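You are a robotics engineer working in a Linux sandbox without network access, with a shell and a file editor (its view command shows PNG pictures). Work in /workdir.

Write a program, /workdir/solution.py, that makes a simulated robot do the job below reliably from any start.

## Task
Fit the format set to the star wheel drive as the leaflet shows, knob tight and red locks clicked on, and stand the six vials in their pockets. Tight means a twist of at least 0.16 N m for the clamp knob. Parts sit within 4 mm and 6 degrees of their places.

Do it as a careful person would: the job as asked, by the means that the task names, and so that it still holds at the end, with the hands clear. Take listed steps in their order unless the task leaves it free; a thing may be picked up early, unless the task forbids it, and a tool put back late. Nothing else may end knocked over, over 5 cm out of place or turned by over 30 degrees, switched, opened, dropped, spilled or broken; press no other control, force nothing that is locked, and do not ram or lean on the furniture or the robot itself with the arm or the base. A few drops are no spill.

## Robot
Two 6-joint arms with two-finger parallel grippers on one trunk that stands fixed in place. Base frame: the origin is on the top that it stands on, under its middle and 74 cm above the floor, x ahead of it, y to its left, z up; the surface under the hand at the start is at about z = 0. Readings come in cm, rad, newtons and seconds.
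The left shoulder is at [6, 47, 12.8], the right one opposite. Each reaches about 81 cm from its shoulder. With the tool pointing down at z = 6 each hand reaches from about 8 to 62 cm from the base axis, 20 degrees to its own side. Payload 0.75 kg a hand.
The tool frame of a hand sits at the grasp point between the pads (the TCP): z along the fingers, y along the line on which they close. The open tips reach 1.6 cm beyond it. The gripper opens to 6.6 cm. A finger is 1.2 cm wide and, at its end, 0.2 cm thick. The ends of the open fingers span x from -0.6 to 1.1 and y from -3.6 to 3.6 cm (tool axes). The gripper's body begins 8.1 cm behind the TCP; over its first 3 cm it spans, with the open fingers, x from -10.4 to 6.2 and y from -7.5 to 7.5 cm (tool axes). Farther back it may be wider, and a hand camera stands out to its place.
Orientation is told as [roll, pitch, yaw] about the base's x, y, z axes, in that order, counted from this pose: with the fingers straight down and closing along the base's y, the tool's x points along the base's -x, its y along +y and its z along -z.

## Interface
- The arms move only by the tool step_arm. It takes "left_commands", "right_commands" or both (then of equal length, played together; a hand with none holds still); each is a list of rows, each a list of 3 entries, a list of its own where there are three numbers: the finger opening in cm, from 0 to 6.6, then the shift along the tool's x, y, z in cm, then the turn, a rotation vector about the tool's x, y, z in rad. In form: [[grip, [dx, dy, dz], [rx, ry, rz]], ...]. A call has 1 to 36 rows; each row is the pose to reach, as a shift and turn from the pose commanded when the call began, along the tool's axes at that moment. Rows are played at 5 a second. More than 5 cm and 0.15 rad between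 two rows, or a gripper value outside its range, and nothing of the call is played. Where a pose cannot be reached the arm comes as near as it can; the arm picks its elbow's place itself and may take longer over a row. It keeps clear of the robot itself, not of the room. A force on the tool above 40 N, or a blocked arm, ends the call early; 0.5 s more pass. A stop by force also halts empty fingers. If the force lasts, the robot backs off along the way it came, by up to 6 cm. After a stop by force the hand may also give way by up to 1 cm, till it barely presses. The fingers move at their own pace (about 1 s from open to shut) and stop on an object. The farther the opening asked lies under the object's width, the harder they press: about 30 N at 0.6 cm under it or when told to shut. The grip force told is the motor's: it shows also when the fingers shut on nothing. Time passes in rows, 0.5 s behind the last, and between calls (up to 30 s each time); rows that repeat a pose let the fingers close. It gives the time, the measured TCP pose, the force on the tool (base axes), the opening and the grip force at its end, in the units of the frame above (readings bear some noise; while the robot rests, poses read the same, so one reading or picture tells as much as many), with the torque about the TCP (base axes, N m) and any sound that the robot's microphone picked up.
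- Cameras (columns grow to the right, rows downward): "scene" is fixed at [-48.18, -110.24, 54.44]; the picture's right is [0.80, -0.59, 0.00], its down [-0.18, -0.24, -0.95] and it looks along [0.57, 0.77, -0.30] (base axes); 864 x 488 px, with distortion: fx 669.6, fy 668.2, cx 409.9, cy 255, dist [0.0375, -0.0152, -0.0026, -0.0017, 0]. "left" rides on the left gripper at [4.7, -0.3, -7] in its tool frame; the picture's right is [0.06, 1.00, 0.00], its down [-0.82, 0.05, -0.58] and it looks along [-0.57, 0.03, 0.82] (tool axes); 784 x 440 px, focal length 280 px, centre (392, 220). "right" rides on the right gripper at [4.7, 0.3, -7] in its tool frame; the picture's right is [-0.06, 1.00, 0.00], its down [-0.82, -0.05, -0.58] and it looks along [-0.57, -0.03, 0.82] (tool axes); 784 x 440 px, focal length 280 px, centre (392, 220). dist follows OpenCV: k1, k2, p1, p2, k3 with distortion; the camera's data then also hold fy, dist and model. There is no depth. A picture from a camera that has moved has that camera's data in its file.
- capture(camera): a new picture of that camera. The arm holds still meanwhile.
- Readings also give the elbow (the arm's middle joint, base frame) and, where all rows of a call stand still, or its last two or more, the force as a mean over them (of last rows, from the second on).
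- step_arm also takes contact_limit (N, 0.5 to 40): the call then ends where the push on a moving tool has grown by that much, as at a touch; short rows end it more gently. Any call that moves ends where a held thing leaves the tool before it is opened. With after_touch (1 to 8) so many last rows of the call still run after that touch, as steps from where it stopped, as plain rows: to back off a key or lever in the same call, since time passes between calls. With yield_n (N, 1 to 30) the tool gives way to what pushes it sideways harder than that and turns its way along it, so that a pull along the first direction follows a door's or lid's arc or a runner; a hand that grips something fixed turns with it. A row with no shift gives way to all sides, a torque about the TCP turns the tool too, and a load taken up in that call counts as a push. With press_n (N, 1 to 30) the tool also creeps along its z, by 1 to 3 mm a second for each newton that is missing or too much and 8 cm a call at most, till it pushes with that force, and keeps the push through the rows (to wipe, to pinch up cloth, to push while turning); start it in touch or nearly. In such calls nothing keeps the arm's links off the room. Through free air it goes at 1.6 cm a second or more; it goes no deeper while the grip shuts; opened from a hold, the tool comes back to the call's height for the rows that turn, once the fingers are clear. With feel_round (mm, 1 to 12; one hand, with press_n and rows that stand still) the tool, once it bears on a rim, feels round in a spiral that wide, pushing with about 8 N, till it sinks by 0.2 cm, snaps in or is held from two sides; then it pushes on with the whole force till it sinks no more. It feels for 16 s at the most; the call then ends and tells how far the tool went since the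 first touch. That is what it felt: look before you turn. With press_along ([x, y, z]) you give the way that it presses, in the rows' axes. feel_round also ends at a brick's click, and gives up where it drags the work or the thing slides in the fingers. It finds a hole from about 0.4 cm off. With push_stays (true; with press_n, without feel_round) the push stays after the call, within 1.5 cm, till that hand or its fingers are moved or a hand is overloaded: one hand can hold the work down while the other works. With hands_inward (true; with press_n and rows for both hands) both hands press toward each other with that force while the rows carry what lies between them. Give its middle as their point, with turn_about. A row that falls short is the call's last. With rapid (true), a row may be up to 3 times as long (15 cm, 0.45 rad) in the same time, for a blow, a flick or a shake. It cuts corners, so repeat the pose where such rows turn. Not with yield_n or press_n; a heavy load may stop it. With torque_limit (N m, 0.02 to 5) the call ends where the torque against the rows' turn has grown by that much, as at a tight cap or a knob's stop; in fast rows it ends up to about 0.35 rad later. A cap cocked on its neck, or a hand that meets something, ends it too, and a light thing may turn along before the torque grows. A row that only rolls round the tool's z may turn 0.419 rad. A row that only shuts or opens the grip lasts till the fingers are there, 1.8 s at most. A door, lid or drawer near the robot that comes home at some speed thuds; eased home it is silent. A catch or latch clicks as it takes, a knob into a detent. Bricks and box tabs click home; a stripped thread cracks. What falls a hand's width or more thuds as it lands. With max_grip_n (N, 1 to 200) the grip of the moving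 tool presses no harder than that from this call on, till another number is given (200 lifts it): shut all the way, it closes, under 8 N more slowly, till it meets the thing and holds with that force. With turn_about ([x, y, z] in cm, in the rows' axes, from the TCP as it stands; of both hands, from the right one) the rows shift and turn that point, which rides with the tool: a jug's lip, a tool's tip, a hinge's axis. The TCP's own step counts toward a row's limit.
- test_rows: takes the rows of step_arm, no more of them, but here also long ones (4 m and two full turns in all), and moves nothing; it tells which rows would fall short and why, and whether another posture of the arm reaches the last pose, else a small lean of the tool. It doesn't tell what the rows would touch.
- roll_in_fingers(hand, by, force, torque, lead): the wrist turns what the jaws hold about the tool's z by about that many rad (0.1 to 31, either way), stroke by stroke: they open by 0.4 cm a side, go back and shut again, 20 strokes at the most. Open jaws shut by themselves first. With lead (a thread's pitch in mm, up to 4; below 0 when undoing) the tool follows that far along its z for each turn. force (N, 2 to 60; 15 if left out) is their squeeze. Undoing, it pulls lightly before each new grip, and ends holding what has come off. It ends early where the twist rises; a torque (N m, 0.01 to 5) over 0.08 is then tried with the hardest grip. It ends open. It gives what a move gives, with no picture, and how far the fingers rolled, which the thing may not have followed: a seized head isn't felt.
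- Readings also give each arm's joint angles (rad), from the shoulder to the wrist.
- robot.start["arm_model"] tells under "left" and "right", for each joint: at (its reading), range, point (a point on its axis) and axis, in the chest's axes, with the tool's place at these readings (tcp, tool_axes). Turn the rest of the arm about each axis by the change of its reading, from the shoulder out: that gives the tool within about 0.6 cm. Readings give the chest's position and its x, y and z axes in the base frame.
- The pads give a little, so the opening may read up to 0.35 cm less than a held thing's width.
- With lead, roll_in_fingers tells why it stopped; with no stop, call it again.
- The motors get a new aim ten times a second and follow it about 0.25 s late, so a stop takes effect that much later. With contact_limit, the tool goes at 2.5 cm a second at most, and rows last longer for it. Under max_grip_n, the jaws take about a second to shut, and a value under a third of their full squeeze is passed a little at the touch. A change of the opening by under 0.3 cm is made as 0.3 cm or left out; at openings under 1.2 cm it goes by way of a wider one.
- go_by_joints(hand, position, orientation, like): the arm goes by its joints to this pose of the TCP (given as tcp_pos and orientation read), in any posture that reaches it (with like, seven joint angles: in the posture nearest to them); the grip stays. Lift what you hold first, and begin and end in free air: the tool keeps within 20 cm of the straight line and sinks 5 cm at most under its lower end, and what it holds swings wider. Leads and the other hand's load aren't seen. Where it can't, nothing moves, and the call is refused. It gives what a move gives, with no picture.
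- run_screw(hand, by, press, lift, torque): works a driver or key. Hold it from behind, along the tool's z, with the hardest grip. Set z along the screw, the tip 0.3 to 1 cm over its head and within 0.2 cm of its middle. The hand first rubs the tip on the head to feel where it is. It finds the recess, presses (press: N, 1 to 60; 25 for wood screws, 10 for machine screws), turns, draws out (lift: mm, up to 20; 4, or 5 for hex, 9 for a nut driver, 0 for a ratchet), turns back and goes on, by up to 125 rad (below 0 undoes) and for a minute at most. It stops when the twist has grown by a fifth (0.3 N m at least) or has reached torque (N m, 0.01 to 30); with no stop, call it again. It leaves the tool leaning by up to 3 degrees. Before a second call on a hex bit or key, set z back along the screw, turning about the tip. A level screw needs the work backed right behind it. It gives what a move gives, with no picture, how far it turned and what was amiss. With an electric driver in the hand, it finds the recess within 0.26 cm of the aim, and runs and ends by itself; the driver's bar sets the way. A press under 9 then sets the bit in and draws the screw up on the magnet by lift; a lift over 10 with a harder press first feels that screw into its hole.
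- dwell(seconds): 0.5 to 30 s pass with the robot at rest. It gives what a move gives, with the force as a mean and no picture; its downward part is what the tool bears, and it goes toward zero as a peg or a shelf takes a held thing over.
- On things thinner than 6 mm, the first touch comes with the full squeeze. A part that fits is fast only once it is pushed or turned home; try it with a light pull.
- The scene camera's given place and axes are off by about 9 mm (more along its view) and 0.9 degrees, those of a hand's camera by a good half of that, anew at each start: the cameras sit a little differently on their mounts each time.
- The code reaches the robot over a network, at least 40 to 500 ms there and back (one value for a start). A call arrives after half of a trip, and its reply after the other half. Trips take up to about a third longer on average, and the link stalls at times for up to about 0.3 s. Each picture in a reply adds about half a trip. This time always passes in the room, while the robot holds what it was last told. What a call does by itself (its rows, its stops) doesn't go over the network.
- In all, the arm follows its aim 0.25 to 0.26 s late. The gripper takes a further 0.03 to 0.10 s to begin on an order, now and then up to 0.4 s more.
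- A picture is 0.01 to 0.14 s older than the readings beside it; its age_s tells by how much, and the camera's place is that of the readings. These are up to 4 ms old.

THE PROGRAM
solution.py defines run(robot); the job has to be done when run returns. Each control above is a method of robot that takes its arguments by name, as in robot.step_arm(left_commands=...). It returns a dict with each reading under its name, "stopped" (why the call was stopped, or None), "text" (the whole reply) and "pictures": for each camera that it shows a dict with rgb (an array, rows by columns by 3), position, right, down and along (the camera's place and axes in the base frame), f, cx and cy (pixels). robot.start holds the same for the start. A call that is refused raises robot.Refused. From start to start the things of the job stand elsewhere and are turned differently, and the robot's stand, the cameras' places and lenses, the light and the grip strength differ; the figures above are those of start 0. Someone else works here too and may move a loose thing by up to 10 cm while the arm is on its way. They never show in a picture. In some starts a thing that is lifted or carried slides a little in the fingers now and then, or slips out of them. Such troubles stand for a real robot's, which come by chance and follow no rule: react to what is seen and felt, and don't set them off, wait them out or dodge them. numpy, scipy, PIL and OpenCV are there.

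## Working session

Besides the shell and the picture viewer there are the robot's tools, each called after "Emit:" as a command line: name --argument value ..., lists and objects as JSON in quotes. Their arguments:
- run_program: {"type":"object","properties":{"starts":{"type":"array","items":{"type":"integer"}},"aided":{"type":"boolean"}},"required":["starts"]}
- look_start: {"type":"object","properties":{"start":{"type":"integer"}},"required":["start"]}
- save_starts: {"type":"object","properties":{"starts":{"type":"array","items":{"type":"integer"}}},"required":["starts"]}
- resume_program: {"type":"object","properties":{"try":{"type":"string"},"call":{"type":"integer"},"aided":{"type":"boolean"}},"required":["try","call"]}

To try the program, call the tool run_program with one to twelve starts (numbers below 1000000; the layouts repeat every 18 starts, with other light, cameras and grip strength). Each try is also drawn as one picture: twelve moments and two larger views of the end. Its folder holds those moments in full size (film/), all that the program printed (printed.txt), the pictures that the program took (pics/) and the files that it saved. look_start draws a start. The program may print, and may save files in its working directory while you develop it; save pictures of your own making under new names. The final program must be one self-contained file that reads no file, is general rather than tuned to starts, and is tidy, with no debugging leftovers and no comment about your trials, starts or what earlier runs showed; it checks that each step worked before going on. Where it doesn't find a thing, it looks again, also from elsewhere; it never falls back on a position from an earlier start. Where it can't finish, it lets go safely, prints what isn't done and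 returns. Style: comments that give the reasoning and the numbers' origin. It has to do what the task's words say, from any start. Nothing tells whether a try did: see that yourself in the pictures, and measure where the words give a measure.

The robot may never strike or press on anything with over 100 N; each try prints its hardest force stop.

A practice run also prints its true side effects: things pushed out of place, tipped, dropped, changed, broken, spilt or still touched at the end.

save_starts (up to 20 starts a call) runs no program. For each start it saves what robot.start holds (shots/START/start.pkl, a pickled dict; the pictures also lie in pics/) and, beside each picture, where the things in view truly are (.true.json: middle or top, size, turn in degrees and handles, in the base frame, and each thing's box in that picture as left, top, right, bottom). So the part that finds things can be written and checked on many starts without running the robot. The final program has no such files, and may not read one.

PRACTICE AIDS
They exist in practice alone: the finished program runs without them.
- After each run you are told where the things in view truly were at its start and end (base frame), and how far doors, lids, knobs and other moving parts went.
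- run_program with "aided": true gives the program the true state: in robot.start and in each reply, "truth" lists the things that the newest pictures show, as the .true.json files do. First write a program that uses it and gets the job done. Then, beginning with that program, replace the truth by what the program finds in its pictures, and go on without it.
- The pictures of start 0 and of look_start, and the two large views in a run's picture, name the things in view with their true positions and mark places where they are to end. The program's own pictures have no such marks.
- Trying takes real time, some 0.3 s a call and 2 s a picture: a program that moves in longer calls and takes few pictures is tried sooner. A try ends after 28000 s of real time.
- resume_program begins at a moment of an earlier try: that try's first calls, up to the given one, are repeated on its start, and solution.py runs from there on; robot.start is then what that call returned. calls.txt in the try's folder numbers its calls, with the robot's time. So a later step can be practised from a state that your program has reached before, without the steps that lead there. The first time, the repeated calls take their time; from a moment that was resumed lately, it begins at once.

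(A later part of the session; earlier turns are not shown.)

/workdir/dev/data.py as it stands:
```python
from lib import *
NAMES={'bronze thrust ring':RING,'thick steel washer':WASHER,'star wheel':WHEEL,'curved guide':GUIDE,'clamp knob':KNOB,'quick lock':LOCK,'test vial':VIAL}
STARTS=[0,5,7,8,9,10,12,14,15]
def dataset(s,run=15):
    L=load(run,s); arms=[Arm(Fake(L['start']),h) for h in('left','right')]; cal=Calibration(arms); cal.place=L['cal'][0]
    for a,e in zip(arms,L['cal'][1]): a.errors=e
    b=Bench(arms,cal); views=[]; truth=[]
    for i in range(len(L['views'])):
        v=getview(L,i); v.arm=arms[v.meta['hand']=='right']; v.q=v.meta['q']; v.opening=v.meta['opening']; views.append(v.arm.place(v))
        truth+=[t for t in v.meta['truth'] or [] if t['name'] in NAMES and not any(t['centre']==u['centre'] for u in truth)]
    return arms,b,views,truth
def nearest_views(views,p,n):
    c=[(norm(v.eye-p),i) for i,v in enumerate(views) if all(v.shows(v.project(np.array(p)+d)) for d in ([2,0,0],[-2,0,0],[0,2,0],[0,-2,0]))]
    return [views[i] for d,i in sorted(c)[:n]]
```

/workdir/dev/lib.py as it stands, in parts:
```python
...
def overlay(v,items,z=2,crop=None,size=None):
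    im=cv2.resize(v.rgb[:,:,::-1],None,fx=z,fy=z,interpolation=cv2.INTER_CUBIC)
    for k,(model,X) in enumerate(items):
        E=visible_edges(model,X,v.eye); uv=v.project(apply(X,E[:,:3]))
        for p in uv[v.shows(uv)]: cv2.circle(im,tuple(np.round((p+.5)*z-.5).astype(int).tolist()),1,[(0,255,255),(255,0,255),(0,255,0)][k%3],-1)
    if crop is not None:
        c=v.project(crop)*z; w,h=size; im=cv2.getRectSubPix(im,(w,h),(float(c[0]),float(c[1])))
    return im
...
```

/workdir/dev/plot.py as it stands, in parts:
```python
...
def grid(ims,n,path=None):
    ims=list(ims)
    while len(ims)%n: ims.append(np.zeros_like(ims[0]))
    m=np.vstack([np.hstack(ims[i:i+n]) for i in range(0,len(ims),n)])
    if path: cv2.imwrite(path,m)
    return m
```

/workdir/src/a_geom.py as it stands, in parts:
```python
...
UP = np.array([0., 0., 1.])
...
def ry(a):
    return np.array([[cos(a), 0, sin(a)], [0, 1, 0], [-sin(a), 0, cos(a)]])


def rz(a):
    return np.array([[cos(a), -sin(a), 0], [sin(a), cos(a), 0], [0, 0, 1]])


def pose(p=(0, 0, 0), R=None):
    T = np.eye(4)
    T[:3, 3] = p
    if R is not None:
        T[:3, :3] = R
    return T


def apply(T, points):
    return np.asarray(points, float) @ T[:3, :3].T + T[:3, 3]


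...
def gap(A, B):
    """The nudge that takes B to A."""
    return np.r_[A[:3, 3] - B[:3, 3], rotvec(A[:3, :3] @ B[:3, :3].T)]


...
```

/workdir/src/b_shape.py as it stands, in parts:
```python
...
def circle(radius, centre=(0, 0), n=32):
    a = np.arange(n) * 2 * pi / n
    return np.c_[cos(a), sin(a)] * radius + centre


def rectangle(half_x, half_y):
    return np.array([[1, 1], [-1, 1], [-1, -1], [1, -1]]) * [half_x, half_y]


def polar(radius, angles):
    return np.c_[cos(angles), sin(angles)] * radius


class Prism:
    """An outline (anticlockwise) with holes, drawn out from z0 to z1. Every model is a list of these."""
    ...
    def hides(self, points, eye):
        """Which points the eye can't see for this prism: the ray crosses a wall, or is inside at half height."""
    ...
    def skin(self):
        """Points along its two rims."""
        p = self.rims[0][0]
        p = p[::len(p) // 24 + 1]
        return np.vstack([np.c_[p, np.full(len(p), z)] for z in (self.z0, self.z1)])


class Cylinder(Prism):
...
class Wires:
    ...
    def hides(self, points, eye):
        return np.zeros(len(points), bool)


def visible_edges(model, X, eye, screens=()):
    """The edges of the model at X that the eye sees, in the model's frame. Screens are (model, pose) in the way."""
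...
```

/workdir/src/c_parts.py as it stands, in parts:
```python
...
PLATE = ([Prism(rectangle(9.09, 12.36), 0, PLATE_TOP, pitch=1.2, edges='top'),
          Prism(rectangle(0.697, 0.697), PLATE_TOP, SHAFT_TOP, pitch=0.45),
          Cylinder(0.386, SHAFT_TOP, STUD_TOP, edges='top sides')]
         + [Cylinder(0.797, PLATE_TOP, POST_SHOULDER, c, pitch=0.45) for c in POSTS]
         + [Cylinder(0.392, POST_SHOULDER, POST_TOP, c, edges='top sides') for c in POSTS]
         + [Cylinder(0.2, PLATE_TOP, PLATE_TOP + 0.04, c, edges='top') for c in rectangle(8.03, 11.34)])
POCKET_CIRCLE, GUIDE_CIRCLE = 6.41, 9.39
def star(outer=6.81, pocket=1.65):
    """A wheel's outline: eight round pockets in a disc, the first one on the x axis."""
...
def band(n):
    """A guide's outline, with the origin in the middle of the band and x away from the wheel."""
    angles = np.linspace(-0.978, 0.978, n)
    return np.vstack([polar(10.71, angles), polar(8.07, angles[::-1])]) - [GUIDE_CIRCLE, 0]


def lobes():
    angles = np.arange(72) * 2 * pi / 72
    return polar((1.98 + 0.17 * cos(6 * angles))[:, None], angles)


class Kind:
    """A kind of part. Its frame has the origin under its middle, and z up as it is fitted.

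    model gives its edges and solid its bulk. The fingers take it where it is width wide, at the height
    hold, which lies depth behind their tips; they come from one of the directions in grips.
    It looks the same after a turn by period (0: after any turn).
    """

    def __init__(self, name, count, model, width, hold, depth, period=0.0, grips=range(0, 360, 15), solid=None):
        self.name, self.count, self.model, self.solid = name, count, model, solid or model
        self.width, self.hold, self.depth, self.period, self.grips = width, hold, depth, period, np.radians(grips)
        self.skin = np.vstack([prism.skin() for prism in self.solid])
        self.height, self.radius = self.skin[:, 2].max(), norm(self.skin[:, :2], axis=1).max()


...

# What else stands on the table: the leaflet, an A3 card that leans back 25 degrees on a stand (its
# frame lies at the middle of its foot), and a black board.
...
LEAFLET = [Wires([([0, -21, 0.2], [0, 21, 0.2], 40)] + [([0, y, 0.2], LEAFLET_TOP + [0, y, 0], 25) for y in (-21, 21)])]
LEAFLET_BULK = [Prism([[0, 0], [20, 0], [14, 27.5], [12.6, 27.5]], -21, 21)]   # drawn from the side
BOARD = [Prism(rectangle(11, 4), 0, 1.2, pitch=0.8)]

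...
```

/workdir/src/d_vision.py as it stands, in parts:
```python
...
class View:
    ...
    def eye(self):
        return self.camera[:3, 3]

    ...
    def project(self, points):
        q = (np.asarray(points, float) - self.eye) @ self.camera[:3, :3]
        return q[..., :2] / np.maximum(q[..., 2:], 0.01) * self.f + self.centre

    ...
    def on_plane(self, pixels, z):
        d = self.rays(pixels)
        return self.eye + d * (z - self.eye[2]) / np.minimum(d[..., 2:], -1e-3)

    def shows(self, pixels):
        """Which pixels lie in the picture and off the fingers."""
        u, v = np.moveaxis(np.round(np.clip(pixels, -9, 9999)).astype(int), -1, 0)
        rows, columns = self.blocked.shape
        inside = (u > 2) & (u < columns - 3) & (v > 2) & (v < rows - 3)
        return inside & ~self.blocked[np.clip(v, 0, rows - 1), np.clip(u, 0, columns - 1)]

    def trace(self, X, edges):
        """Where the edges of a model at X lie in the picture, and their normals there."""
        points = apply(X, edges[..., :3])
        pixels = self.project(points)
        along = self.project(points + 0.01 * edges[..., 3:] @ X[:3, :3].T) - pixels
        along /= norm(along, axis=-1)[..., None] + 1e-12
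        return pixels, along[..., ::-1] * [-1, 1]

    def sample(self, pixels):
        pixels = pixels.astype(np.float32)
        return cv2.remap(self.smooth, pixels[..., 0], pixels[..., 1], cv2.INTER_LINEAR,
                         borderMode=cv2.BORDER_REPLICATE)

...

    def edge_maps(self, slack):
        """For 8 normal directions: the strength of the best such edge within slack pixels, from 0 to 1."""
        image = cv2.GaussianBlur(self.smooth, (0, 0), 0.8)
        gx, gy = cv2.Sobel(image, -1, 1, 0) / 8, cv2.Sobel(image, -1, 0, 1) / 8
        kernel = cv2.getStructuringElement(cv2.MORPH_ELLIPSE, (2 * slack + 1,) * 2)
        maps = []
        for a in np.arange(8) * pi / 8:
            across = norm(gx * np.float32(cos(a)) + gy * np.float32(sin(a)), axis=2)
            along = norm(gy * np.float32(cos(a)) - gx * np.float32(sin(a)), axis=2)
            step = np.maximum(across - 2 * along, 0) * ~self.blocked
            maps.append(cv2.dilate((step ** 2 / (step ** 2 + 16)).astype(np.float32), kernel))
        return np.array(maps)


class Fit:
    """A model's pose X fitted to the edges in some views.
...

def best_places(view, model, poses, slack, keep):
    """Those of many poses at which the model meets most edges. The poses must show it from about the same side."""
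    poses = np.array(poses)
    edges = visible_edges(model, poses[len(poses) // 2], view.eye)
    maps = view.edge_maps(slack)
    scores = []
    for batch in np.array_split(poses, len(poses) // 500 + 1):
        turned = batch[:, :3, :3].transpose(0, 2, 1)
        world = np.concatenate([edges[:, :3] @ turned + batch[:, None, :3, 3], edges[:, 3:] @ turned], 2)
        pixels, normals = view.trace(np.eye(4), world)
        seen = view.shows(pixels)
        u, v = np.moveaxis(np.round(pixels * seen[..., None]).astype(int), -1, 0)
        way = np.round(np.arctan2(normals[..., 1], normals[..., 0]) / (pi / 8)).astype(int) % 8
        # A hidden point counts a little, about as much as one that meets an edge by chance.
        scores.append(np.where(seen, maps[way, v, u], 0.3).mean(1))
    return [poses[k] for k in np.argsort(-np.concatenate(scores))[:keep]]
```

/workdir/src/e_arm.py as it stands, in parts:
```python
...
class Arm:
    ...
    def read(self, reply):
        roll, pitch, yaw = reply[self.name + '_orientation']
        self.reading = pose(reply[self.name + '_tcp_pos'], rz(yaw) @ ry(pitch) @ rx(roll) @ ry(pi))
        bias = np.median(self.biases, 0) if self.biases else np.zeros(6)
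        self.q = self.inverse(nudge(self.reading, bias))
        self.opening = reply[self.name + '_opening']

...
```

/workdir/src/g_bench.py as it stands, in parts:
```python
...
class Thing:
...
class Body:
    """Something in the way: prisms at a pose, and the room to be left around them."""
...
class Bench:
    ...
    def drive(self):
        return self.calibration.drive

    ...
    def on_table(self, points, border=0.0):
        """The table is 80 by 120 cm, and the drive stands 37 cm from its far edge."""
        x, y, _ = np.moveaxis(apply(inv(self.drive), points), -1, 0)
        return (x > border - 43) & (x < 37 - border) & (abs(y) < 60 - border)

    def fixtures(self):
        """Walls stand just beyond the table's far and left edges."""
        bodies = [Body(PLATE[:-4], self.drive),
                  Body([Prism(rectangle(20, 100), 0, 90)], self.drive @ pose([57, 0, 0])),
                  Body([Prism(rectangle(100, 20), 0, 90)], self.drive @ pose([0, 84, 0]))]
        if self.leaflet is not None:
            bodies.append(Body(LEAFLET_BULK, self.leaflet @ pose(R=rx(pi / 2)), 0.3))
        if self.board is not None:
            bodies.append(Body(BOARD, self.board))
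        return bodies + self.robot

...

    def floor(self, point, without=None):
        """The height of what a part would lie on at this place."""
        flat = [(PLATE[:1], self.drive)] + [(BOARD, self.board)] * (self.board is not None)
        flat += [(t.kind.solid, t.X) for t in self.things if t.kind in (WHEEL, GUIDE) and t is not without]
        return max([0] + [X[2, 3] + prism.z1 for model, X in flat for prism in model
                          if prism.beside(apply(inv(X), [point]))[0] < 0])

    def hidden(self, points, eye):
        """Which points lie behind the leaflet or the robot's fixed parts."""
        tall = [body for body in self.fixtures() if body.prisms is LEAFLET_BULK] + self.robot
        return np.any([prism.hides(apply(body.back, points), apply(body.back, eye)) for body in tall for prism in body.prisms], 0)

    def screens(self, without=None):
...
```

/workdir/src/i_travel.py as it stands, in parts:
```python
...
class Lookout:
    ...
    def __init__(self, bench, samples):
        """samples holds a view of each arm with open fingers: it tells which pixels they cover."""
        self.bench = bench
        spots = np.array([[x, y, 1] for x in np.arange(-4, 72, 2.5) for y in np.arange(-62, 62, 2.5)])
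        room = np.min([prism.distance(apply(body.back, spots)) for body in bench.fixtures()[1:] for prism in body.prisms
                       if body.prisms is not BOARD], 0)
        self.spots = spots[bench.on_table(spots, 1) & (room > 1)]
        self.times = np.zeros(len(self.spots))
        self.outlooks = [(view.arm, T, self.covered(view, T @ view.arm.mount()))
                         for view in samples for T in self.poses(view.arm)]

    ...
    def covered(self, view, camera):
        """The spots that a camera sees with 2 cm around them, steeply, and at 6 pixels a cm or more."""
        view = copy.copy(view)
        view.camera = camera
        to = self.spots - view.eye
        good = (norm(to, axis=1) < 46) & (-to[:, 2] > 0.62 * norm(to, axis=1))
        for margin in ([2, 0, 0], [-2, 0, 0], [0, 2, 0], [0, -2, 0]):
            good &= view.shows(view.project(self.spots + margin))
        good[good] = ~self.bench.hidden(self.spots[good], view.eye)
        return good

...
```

```bash
cd /workdir; python3 - <<'E'
p=open('src/c_parts.py').read()
i=p.index('class Kind:'); j=p.index('# What else stands on the table')
p=p[:i]+'''def dots(radius, z, n, first=0.0):
    return np.c_[polar(radius, first + np.arange(n) * 2 * pi / n), np.full(n, z)]


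class Kind:
    """A kind of part. Its frame has the origin under its middle, and z up as it is fitted.

    model gives its edges and solid its bulk; it looks the same after a turn by period (0: after any turn).
    The points in marks show its colour: ranges of brightness, red to green and blue to green, each against
    the table's grey. leans are the angles of its axis at which it may lie besides upright.
    The fingers take it where it is width wide, at the height hold, which lies depth behind their tips;
    they come from one of the directions in grips.
    """

    def __init__(self, name, count, model, marks, colour, leans=(), period=0.0, solid=None,
                 width=0, hold=0, depth=0, grips=range(0, 360, 15)):
        self.name, self.count, self.model, self.solid = name, count, model, solid or model
        self.marks, self.colour, self.leans, self.period = marks, np.array(colour), leans, period
        self.width, self.hold, self.depth, self.grips = width, hold, depth, np.radians(grips)
        self.skin = np.vstack([prism.skin() for prism in self.solid])
        self.height, self.radius = self.skin[:, 2].max(), norm(self.skin[:, :2], axis=1).max()

    def lowest(self, X):
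        points = apply(X, self.skin)
        return points[points[:, 2].argmin()]


GREY = [(0.85, 1.25), (0.72, 1.2)]
PROPPED = (0.3, 0.5)     # a flat part with one edge on the plate or the board

RING = Kind('bronze ring', 1, [Cylinder(2.19, 0, 0.76, holes=[circle(1.03)], pitch=0.25)],
            dots(1.6, 0.7, 8), [(0.2, 2), (1.2, 1.9), (0, 0.72)], leans=PROPPED,
            width=4.4, hold=0.47, depth=0.35)
WASHER = Kind('washer', 1, [Cylinder(1.885, 0, 0.76, holes=[circle(0.425)], pitch=0.2)],
              dots(1.15, 0.7, 6), [(0.3, 3), *GREY], leans=PROPPED,
              width=3.8, hold=0.47, depth=0.35)
WHEEL = Kind('star wheel', 2,
             [Prism(star(), 0, 0.79, pitch=0.5), Cylinder(2.05, 0.79, 2.2, holes=[rectangle(0.72, 0.72)])],
             np.vstack([dots(1.5, 2.1, 4), dots(5.8, 0.7, 8, pi / 8)]), [(0.2, 2), (0, 0.85), (1.3, 9)], period=pi / 2,
             width=4.1, hold=1.55, depth=0.55)
GUIDE = Kind('guide', 2,
             [Prism(band(33), 0, 1.4, [circle(0.41, (7.4 - GUIDE_CIRCLE, y), 16) for y in (-5.78, 5.78)])],
             np.c_[polar(GUIDE_CIRCLE, np.array([0, -0.85, 0.85, -0.5, 0.5, -0.25, 0.25])) - [GUIDE_CIRCLE, 0], [1.4] * 7],
             [(1.15, 3), *GREY], period=2 * pi,
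             width=2.64, hold=0.8, depth=0.55, grips=(90, 270))
# On its side the knob rests on two lobes and the edge of its boss, which gives 68 degrees.
KNOB = Kind('knob', 1, [Prism(lobes(), 1.9, 3.1, pitch=0.25), Cylinder(1.125, 0, 1.9, pitch=0.25)],
            np.vstack([[0, 0, 2.5], [0, 0, 0.6], dots(1.5, 2.5, 6)]), [(0, 0.8), *GREY], leans=(1.19, pi), period=pi / 3,
            width=4.0, hold=2.5, depth=0.55, grips=range(0, 360, 30))
LOCK = Kind('lock', 4, [Cylinder(1.087, 0, 1.82, pitch=0.2), Cylinder(0.81, 1.82, 2.17, pitch=0.2, edges='top')],
            np.vstack([[0, 0, 1.2], dots(0.6, 1.2, 4)]), [(0.15, 2), (1.7, 99), (0.65, 1.5)], leans=(pi / 2, pi),
            width=2.2, hold=1.1, depth=0.7)
# Of a vial only the cap and the label have clear edges; the rest is glass.
VIAL = Kind('vial', 6, [Cylinder(1.09, 7.5, 7.8, pitch=0.2), Cylinder(1.52, 2.0, 4.66)],
            np.vstack([[0, 0, 7.7], dots(0.7, 7.7, 4)]), [(0.25, 2), (0, 0.78), (0, 0.82)], leans=(pi / 2,),
            solid=[Cylinder(1.5, 0, 6.5), Cylinder(1.1, 6.5, 7.8)], width=3.0, hold=5.1, depth=0.7)
KINDS = [RING, WHEEL, WASHER, KNOB, GUIDE, LOCK, VIAL]

'''+p[j:]
p=p.replace("BOARD = [Prism(rectangle(11, 4), 0, 1.2, pitch=0.8)]","""BOARD = Kind('board', 1, [Prism(rectangle(11, 4), 0, 1.2, pitch=0.8), Cylinder(0.95, 1.2, 1.75, (7.5, 0)), Cylinder(0.38, 1.2, 1.75)],
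             np.c_[np.vstack([[[-3, 0], [3, 0]], rectangle(10, 3), rectangle(5, 3)]), [1.2] * 10], [(0, 0.7), *GREY], period=2 * pi)""")
open('src/c_parts.py','w').write(p)

p=open('src/d_vision.py').read()
p=p.replace('''    def edge_maps(self, slack):''','''    def coloured(self, ranges):
        """Which pixels have a colour in these ranges (see Kind), or lie next to one that has."""
        r, g, b = np.moveaxis((self.smooth + 1) / self.arm.grey, 2, 0)
        values = np.dstack([(r + g + b) / 3, r / g, b / g])
        mask = ((values > ranges[:, 0]) & (values < ranges[:, 1])).all(2) & ~self.blocked
        return cv2.dilate(mask.astype(np.uint8), np.ones((3, 3), np.uint8)) > 0

    def read_off(self, image, pixels):
        """The image's values at these pixels, and which of them show; the other values mean nothing."""
        seen = self.shows(pixels)
        u, v = np.moveaxis(np.round(pixels * seen[..., None]).astype(int), -1, 0)
        return (image[v, u] if image.ndim == 2 else v * image.shape[2] + u), seen

    @functools.lru_cache(2)
    def edge_maps(self, slack):''')
i=p.index('def best_places(')
p=p[:i]+'''def edge_scores(view, edges, poses, slack):
    """For each of many poses: the share of a model's edge points that meet an edge in the picture."""
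    maps, scores = view.edge_maps(slack), []
    for batch in np.array_split(poses, len(poses) // 500 + 1):
        turned = batch[:, :3, :3].transpose(0, 2, 1)
        world = np.concatenate([edges[:, :3] @ turned + batch[:, None, :3, 3], edges[:, 3:] @ turned], 2)
        pixels, normals = view.trace(np.eye(4), world)
        index, seen = view.indices(pixels)
        way = np.round(np.arctan2(normals[..., 1], normals[..., 0]) / (pi / 8)).astype(int) % 8
        # A hidden point counts a little, about as much as one that meets an edge by chance.
        scores.append(np.where(seen, maps[(way, *index)], 0.3).mean(1))
    return np.concatenate(scores)


def best_places(view, model, poses, slack, keep):
    """Those of many poses at which the model meets most edges. The poses must show it from about the same side."""
    poses = np.array(poses)
    scores = edge_scores(view, visible_edges(model, poses[len(poses) // 2], view.eye), poses, slack)
    return poses[np.argsort(-scores)[:keep]]


'''
i=p.index('    def read_off('); j=p.index('    @functools.lru_cache(2)')
p=p[:i]+'''    def indices(self, pixels):
        """Rows and columns for these pixels, and which of them show; the others get row and column 0."""
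        seen = self.shows(pixels)
        u, v = np.moveaxis(np.round(pixels * seen[..., None]).astype(int), -1, 0)
        return (v, u), seen

'''+p[j:]
open('src/d_vision.py','w').write(p)

p=open('src/g_bench.py').read()
p=p.replace("Body(BOARD, self.board)","Body(BOARD.solid, self.board)")
i=p.index('    def floor('); j=p.index('    def hidden(')
p=p[:i]+'''    def ledges(self):
        """The flat tops over the table on which a part may lie, as (height, prism, pose)."""
        flat = [(PLATE[:1], self.drive)] + [(BOARD.solid[:1], self.board)] * (self.board is not None)
        flat += [(t.kind.solid, t.X) for t in self.things if t.kind in (WHEEL, GUIDE)]
        return [(X[2, 3] + prism.z1, prism, X) for model, X in flat for prism in model]

'''+p[j:]
open('src/g_bench.py','w').write(p)
p=open('src/i_travel.py').read().replace("body.prisms is not BOARD]","body.prisms is not BOARD.solid]"); open('src/i_travel.py','w').write(p)
E
cat > src/g_find.py <<'E'
# ---------------------------------------------------------------- finding parts

def rest_turns(kind):
    """The orientations in which a part may lie, at steps fine enough for a fit to take over."""
    step = min(0.2, 0.5 / kind.radius)
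    spins = np.arange(0, min(kind.period, pi / 4) if kind is WHEEL else kind.period, step) if kind.period else [0]
    for lean in (0, *kind.leans):
        if lean in (0, pi):
            yield from (rz(spin) @ ry(lean) for spin in spins)
        else:
            # The last turn puts a valley between two lobes downward, where the part is the knob.
            n = 12 if lean < 1 else 36
            yield from (rz(k * 2 * pi / n) @ ry(lean) @ rz(pi / 6) for k in range(n))


def squared(kind, X):
    """The pose of a round part, turned about its axis so that its y is level: the fingers then close level."""
    if kind.period:
        return X
    z = X[:3, 2]
    y = np.cross(UP, z) if norm(z[:2]) > 0.1 else np.cross(z, [1, 0, 0])
    y /= norm(y)
    return pose(X[:3, 3], np.c_[np.cross(y, z), y, z])


def seeds(view, bench, kind):
    """For each way to lie: all poses, 3 pixels apart, that put the marks on the right colour and rest on something."""
    mask = view.coloured(kind.colour)
    rows, columns = np.nonzero(mask[::3, ::3])
    pixels = np.c_[columns, rows] * 3
    pixels = pixels[bench.in_sight(view.on_plane(pixels, kind.marks[0, 2]), view.eye)]
    ledges = bench.ledges() if kind is not BOARD else []
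    ledges = [ledge for ledge in ledges if kind not in (WHEEL, GUIDE) or ledge[1] in PLATE + BOARD.solid]

    def beside(points, lowest, highest):
        return np.min([prism.beside(apply(inv(X), points)) for z, prism, X in ledges if lowest < z < highest]
                      + [np.full(len(points), 99)], 0)

    for R in rest_turns(kind):
        foot = kind.lowest(pose(R=R))
        propped = 0.1 < np.arccos(R[2, 2]) < 1
        for level in {0} if propped else {0, *(round(z, 1) for z, _, _ in ledges)}:
            marks = kind.marks @ R.T
            places = view.on_plane(pixels, level - foot[2] + marks[0, 2]) - marks[0]
            misses = np.zeros(len(places))
            for mark in marks[1:]:
                index, seen = view.indices(view.project(places + mark))
                misses += np.where(seen, ~mask[index], 0.3)
                places, misses = places[misses < 0.2 * len(marks) + 0.5], misses[misses < 0.2 * len(marks) + 0.5]
            middles = places + R @ UP * kind.height / 2
            if propped:
                rests = (beside(places + foot, 0, 2) > 0) & (beside(2 * middles - places - foot, 0, 2) < 0.8)
            else:
                rests = (beside(middles, level + 0.1, level + 2.3) > 0.5) & ((beside(middles, level - 0.1, level + 0.1) < 0.4) | (level == 0))
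            if rests.any():
                poses = np.tile(pose(R=R), (rests.sum(), 1, 1))
                poses[:, :3, 3] = places[rests]
                yield poses


def fit_resting(views, kind, X, screens=()):
    """Fits a part that rests on something: a level one stays level and at its height, to within the camera's errors."""
    level = abs(X[2, 2]) > 0.99
    sigma = [1, 1, 0.1, 0.005, 0.005, 0.2] if level else [1, 1, 0.15, 0.08, 0.08, 0.2]
    return Fit(views, kind.model, X, sigma, screens, spreads=(5, 3, 2, 1.5, 1))


def scan(view, bench, kind):
    """The parts of a kind that a picture shows, as fits with the best first."""
    guesses = []
    for poses in seeds(view, bench, kind):
        # The edges that show from straight above show from every side.
        edges = visible_edges(kind.model, poses[0], poses[0][:3, 3] + [0.01, 0, 99])
        scores = edge_scores(view, edges[::len(edges) // 60 + 1], poses, 3)
        while scores.max() > 0.45:
            X = poses[scores.argmax()]
            guesses.append((scores.max(), X, apply(X, UP * kind.height / 2)))
            scores[norm(poses[:, :2, 3] - X[:2, 3], axis=1) < 1.5] = 0
    fits, tried = [], []
    for score, X, middle in sorted(guesses, key=lambda guess: -guess[0]):
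        rivals = [Y for Y, other in tried if norm(middle[:2] - other[:2]) < 1.5]
        if len(tried) < 8 + 4 * kind.count and sum(abs(Y[2, 2] - X[2, 2]) < 0.05 for Y in rivals) < 2:
            tried.append((X, middle))
            fits.append(fit_resting([view], kind, X))
    found = []
    for fit in sorted(fits, key=lambda fit: -fit.quality):
        if fit.quality > 0.3 and all(norm(Thing(kind, fit.X).middle - Thing(kind, other.X).middle) > 2 for other in found):
            found.append(fit)
    return found


E
python3 - <<'E'
p=open('/workdir/src/g_bench.py').read()
p=p.replace('''    def hidden(self, points, eye):
        """Which points lie behind the leaflet or the robot's fixed parts."""
        tall = [body for body in self.fixtures() if body.prisms is LEAFLET_BULK] + self.robot
        return np.any([prism.hides(apply(body.back, points), apply(body.back, eye)) for body in tall for prism in body.prisms], 0)
''','''    def in_sight(self, points, eye):
        """Which points lie over the table, near enough for 5 pixels a cm, and not behind the leaflet or the robot."""
        good = self.on_table(points) & (norm(points - eye, axis=1) < 52)
        for body in [body for body in self.fixtures() if body.prisms is LEAFLET_BULK] + self.robot:
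            for prism in body.prisms:
                good[good] = ~prism.hides(apply(body.back, points[good]), apply(body.back, eye))
        return good
''')
open('/workdir/src/g_bench.py','w').write(p)
p=open('/workdir/src/i_travel.py').read().replace("good[good] = ~self.bench.hidden(self.spots[good], view.eye)","good[good] = self.bench.in_sight(self.spots[good], view.eye)"); open('/workdir/src/i_travel.py','w').write(p)
E
cd dev; cat >> data.py <<'E'
def set_grey(arms,b,views):
    spots=np.array([[x,y,0] for x in np.arange(10,60,2.) for y in np.arange(-50,50,2.)])
    for arm in arms:
        px=[]
        for v in views[:16]:
            if v.arm is arm:
                p=v.project(spots); k=v.shows(p)&b.in_sight(spots,v.eye); px.append(v.sample(p[k][None])[0])
        arm.grey=np.median(np.vstack(px),0)
E
cat > t2.py <<'E'
from data import *
ims=[]
for s in STARTS:
    arms,b,views,truth=dataset(s); b.leaflet=b.drive@pose([16.5,0,0]); set_grey(arms,b,views)
    t=time.time(); fs=[(f,v) for v in views[16:] for f in scan(v,b,BOARD)]; fs.sort(key=lambda f:-f[0].quality*f[0].count)
    print(s,'%.1fs'%(time.time()-t),[('%.2f'%f.quality,f.count,np.round(gap(f.X,b.drive)[[0,1,2,5]],2).tolist()) for f,v in fs[:4]])
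    f,v=fs[0]; ims.append(overlay(v,[(BOARD.model,f.X)],2,f.X[:3,3],(520,360)))
    lf=Fit(views[:16],LEAFLET,b.leaflet,[2,2,.05,.002,.002,.05],spreads=(8,6,4,3,2,1.5,1)); print('   leaflet %.2f'%lf.quality,lf.count,gap(lf.X,b.drive))
grid(ims,3,'/workdir/viz/a.png')
E
python3 t2.py
```

```text
0 7.6s [('0.83', 140, [8.27, 38.32, -0.03, 0.01]), ('0.68', 124, [8.3, 38.16, -0.04, -0.0]), ('0.48', 141, [5.77, 38.27, -0.03, -3.14]), ('0.45', 140, [10.42, 38.35, -0.04, 0.0])]
   leaflet 0.56 715 [17.521  1.253  0.221  0.    -0.001 -0.009]
5 4.6s [('0.80', 148, [4.67, 36.46, -0.08, 0.0]), ('0.81', 112, [4.7, 36.56, -0.09, 0.0]), ('0.67', 115, [4.69, 36.33, -0.05, -0.0]), ('0.44', 147, [6.76, 36.45, -0.06, 0.0])]
   leaflet 0.58 745 [16.933 -0.045  0.145  0.     0.004 -0.   ]
7 5.6s [('0.80', 149, [12.11, 38.8, -0.12, -0.05]), ('0.67', 160, [12.05, 38.9, 0.01, -0.05]), ('0.73', 94, [12.15, 38.78, -0.05, -0.05]), ('0.48', 143, [14.31, 38.71, -0.1, -0.05])]
   leaflet 0.61 749 [17.626  0.827  0.248  0.001 -0.001  0.001]
8 4.5s [('0.80', 154, [2.75, 37.44, -0.06, 0.03]), ('0.71', 145, [2.74, 37.25, 0.01, 0.02]), ('0.65', 141, [2.78, 37.38, -0.02, 0.03]), ('0.48', 153, [-1.0, 37.33, -0.04, 0.03])]
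   leaflet 0.59 761 [16.965  0.066  0.096 -0.001  0.003 -0.001]
9 5.7s [('0.76', 151, [4.52, 36.47, -0.03, 0.0]), ('0.69', 149, [4.55, 36.51, -0.03, 0.0]), ('0.81', 116, [4.57, 36.59, 0.04, 0.0]), ('0.47', 145, [6.57, 36.47, -0.02, 0.0])]
   leaflet 0.55 777 [16.965  0.082  0.108 -0.     0.003 -0.   ]
10 4.4s [('0.78', 147, [4.83, 36.46, -0.13, 0.0]), ('0.60', 116, [4.78, 36.32, -0.13, 0.01]), ('0.41', 159, [7.01, 36.44, -0.13, 0.0]), ('0.89', 45, [4.75, 36.44, 0.01, -3.14])]
   leaflet 0.63 745 [16.981 -0.164  0.112 -0.001  0.004 -0.002]
12 4.8s [('0.70', 153, [4.73, 36.48, -0.06, 0.0]), ('0.69', 153, [4.69, 36.43, -0.02, 0.0]), ('0.36', 149, [7.08, 36.46, -0.02, 0.0]), ('0.34', 155, [2.29, 36.44, 0.0, -3.14])]
   leaflet 0.54 754 [16.947  0.096  0.131 -0.001  0.003 -0.001]
14 4.4s [('0.79', 152, [4.7, 36.39, -0.21, 0.0]), ('0.78', 146, [4.74, 36.31, -0.08, 0.0]), ('0.49', 140, [2.12, 36.33, -0.09, -3.14]), ('0.34', 155, [0.49, 36.36, -0.06, 3.14])]
   leaflet 0.60 760 [16.933 -0.116  0.123 -0.     0.003 -0.001]
15 4.4s [('0.80', 136, [-0.96, 41.07, -0.12, 0.21]), ('0.63', 154, [-1.01, 41.1, -0.08, 0.2]), ('0.52', 144, [-5.03, 40.23, -0.09, -2.93]), ('0.43', 165, [-3.98, 40.55, 0.03, -2.93])]
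   leaflet 0.60 739 [16.97  -0.12   0.078 -0.     0.004 -0.   ]
```

View /workdir/viz/a.png

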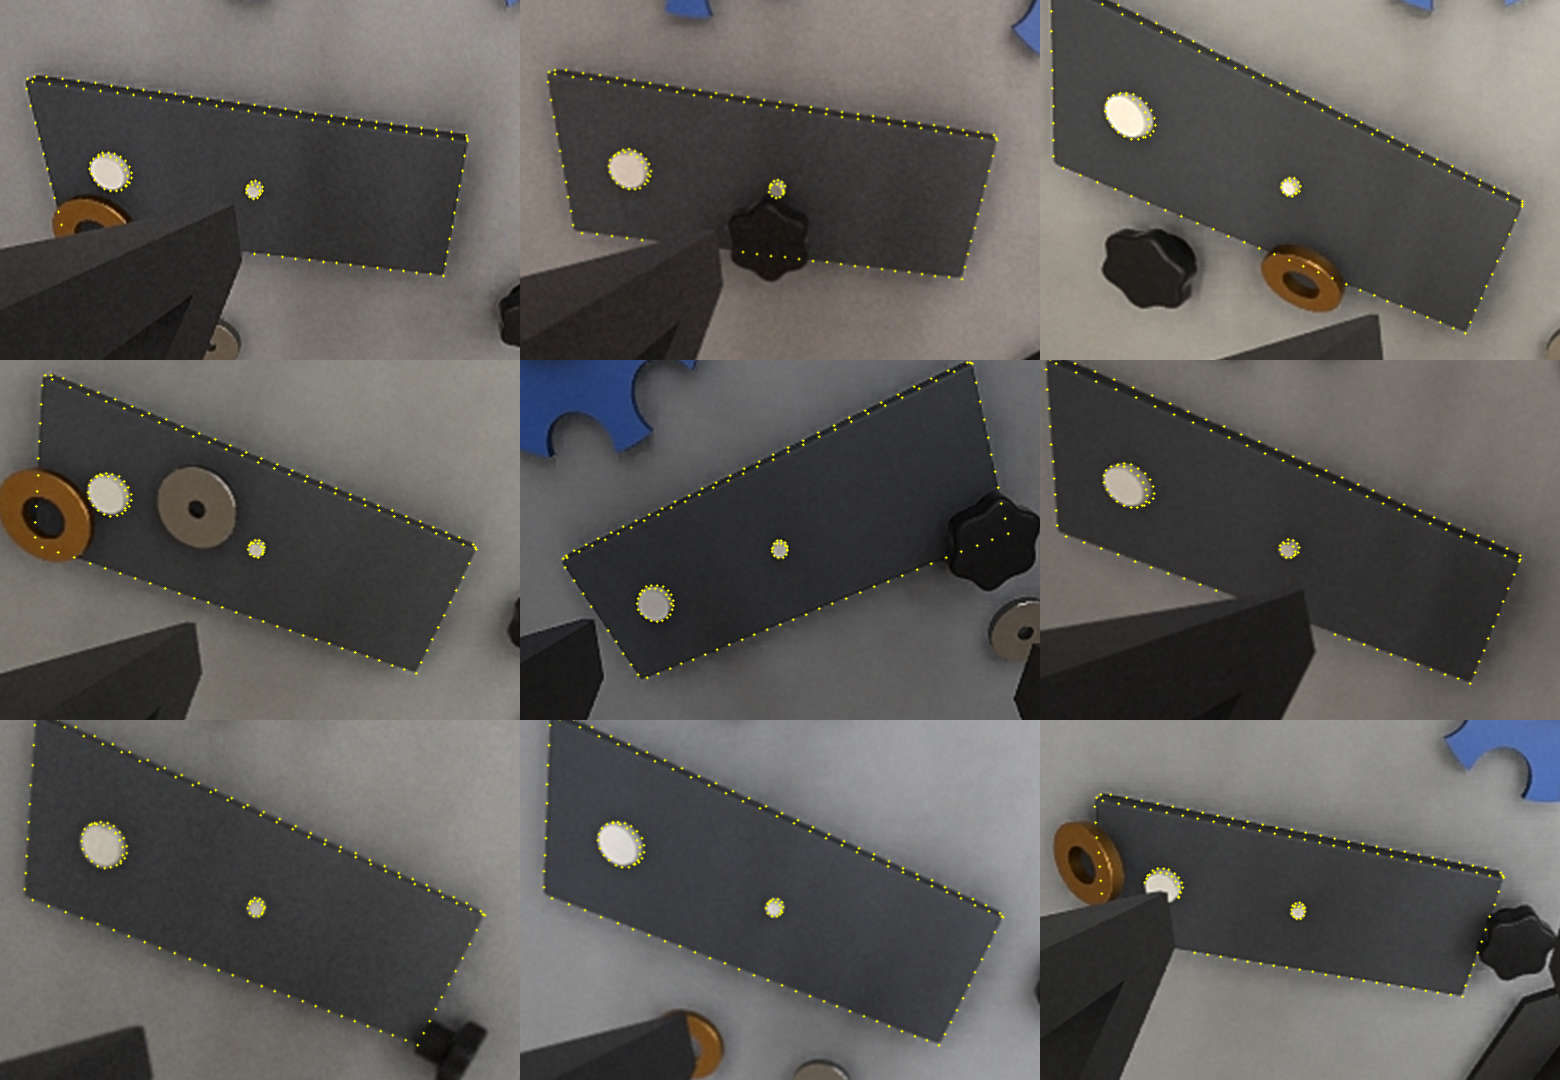

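```bash
cd /workdir; wc -l src/* dev/*.py; nproc; free -g
```

```text
    83 src/a_geom.py
   133 src/b_shape.py
   133 src/c_parts.py
   170 src/d_vision.py
   223 src/e_arm.py
    72 src/f_calib.py
    94 src/g_bench.py
    91 src/g_find.py
   115 src/h_plan.py
   114 src/i_travel.py
    84 src/m_job.py
    20 dev/an1.py
     9 dev/an10.py
    14 dev/an2.py
    35 dev/an3.py
    16 dev/an4.py
     9 dev/an5.py
    22 dev/an6.py
    11 dev/an7.py
     5 dev/an8.py
    30 dev/an9.py
    50 dev/ba1.py
    41 dev/ba2.py
    41 dev/ba3.py
    61 dev/ba_finger.py
    22 dev/data.py
    58 dev/edge0.py
    47 dev/geo.py
    29 dev/kin.py
    25 dev/lib.py
     6 dev/mkres.py
    19 dev/plot.py
    33 dev/probe_base.py
    33 dev/sim.py
    15 dev/t1.py
     9 dev/t2.py
    10 dev/t_plate.py
    24 dev/util.py
    71 dev/x_base.py
    46 dev/x_cal.py
    49 dev/x_geo.py
   118 dev/x_ins.py
    77 dev/x_knob.py
    99 dev/x_rest.py
     9 dev/x_survey.py
    86 dev/x_t.py
    42 dev/z_log.py
  2603 total
2
               total        used        free      shared  buff/cache   available
Mem:               3           0           3           0           0           3
Swap:              0           0           0
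```

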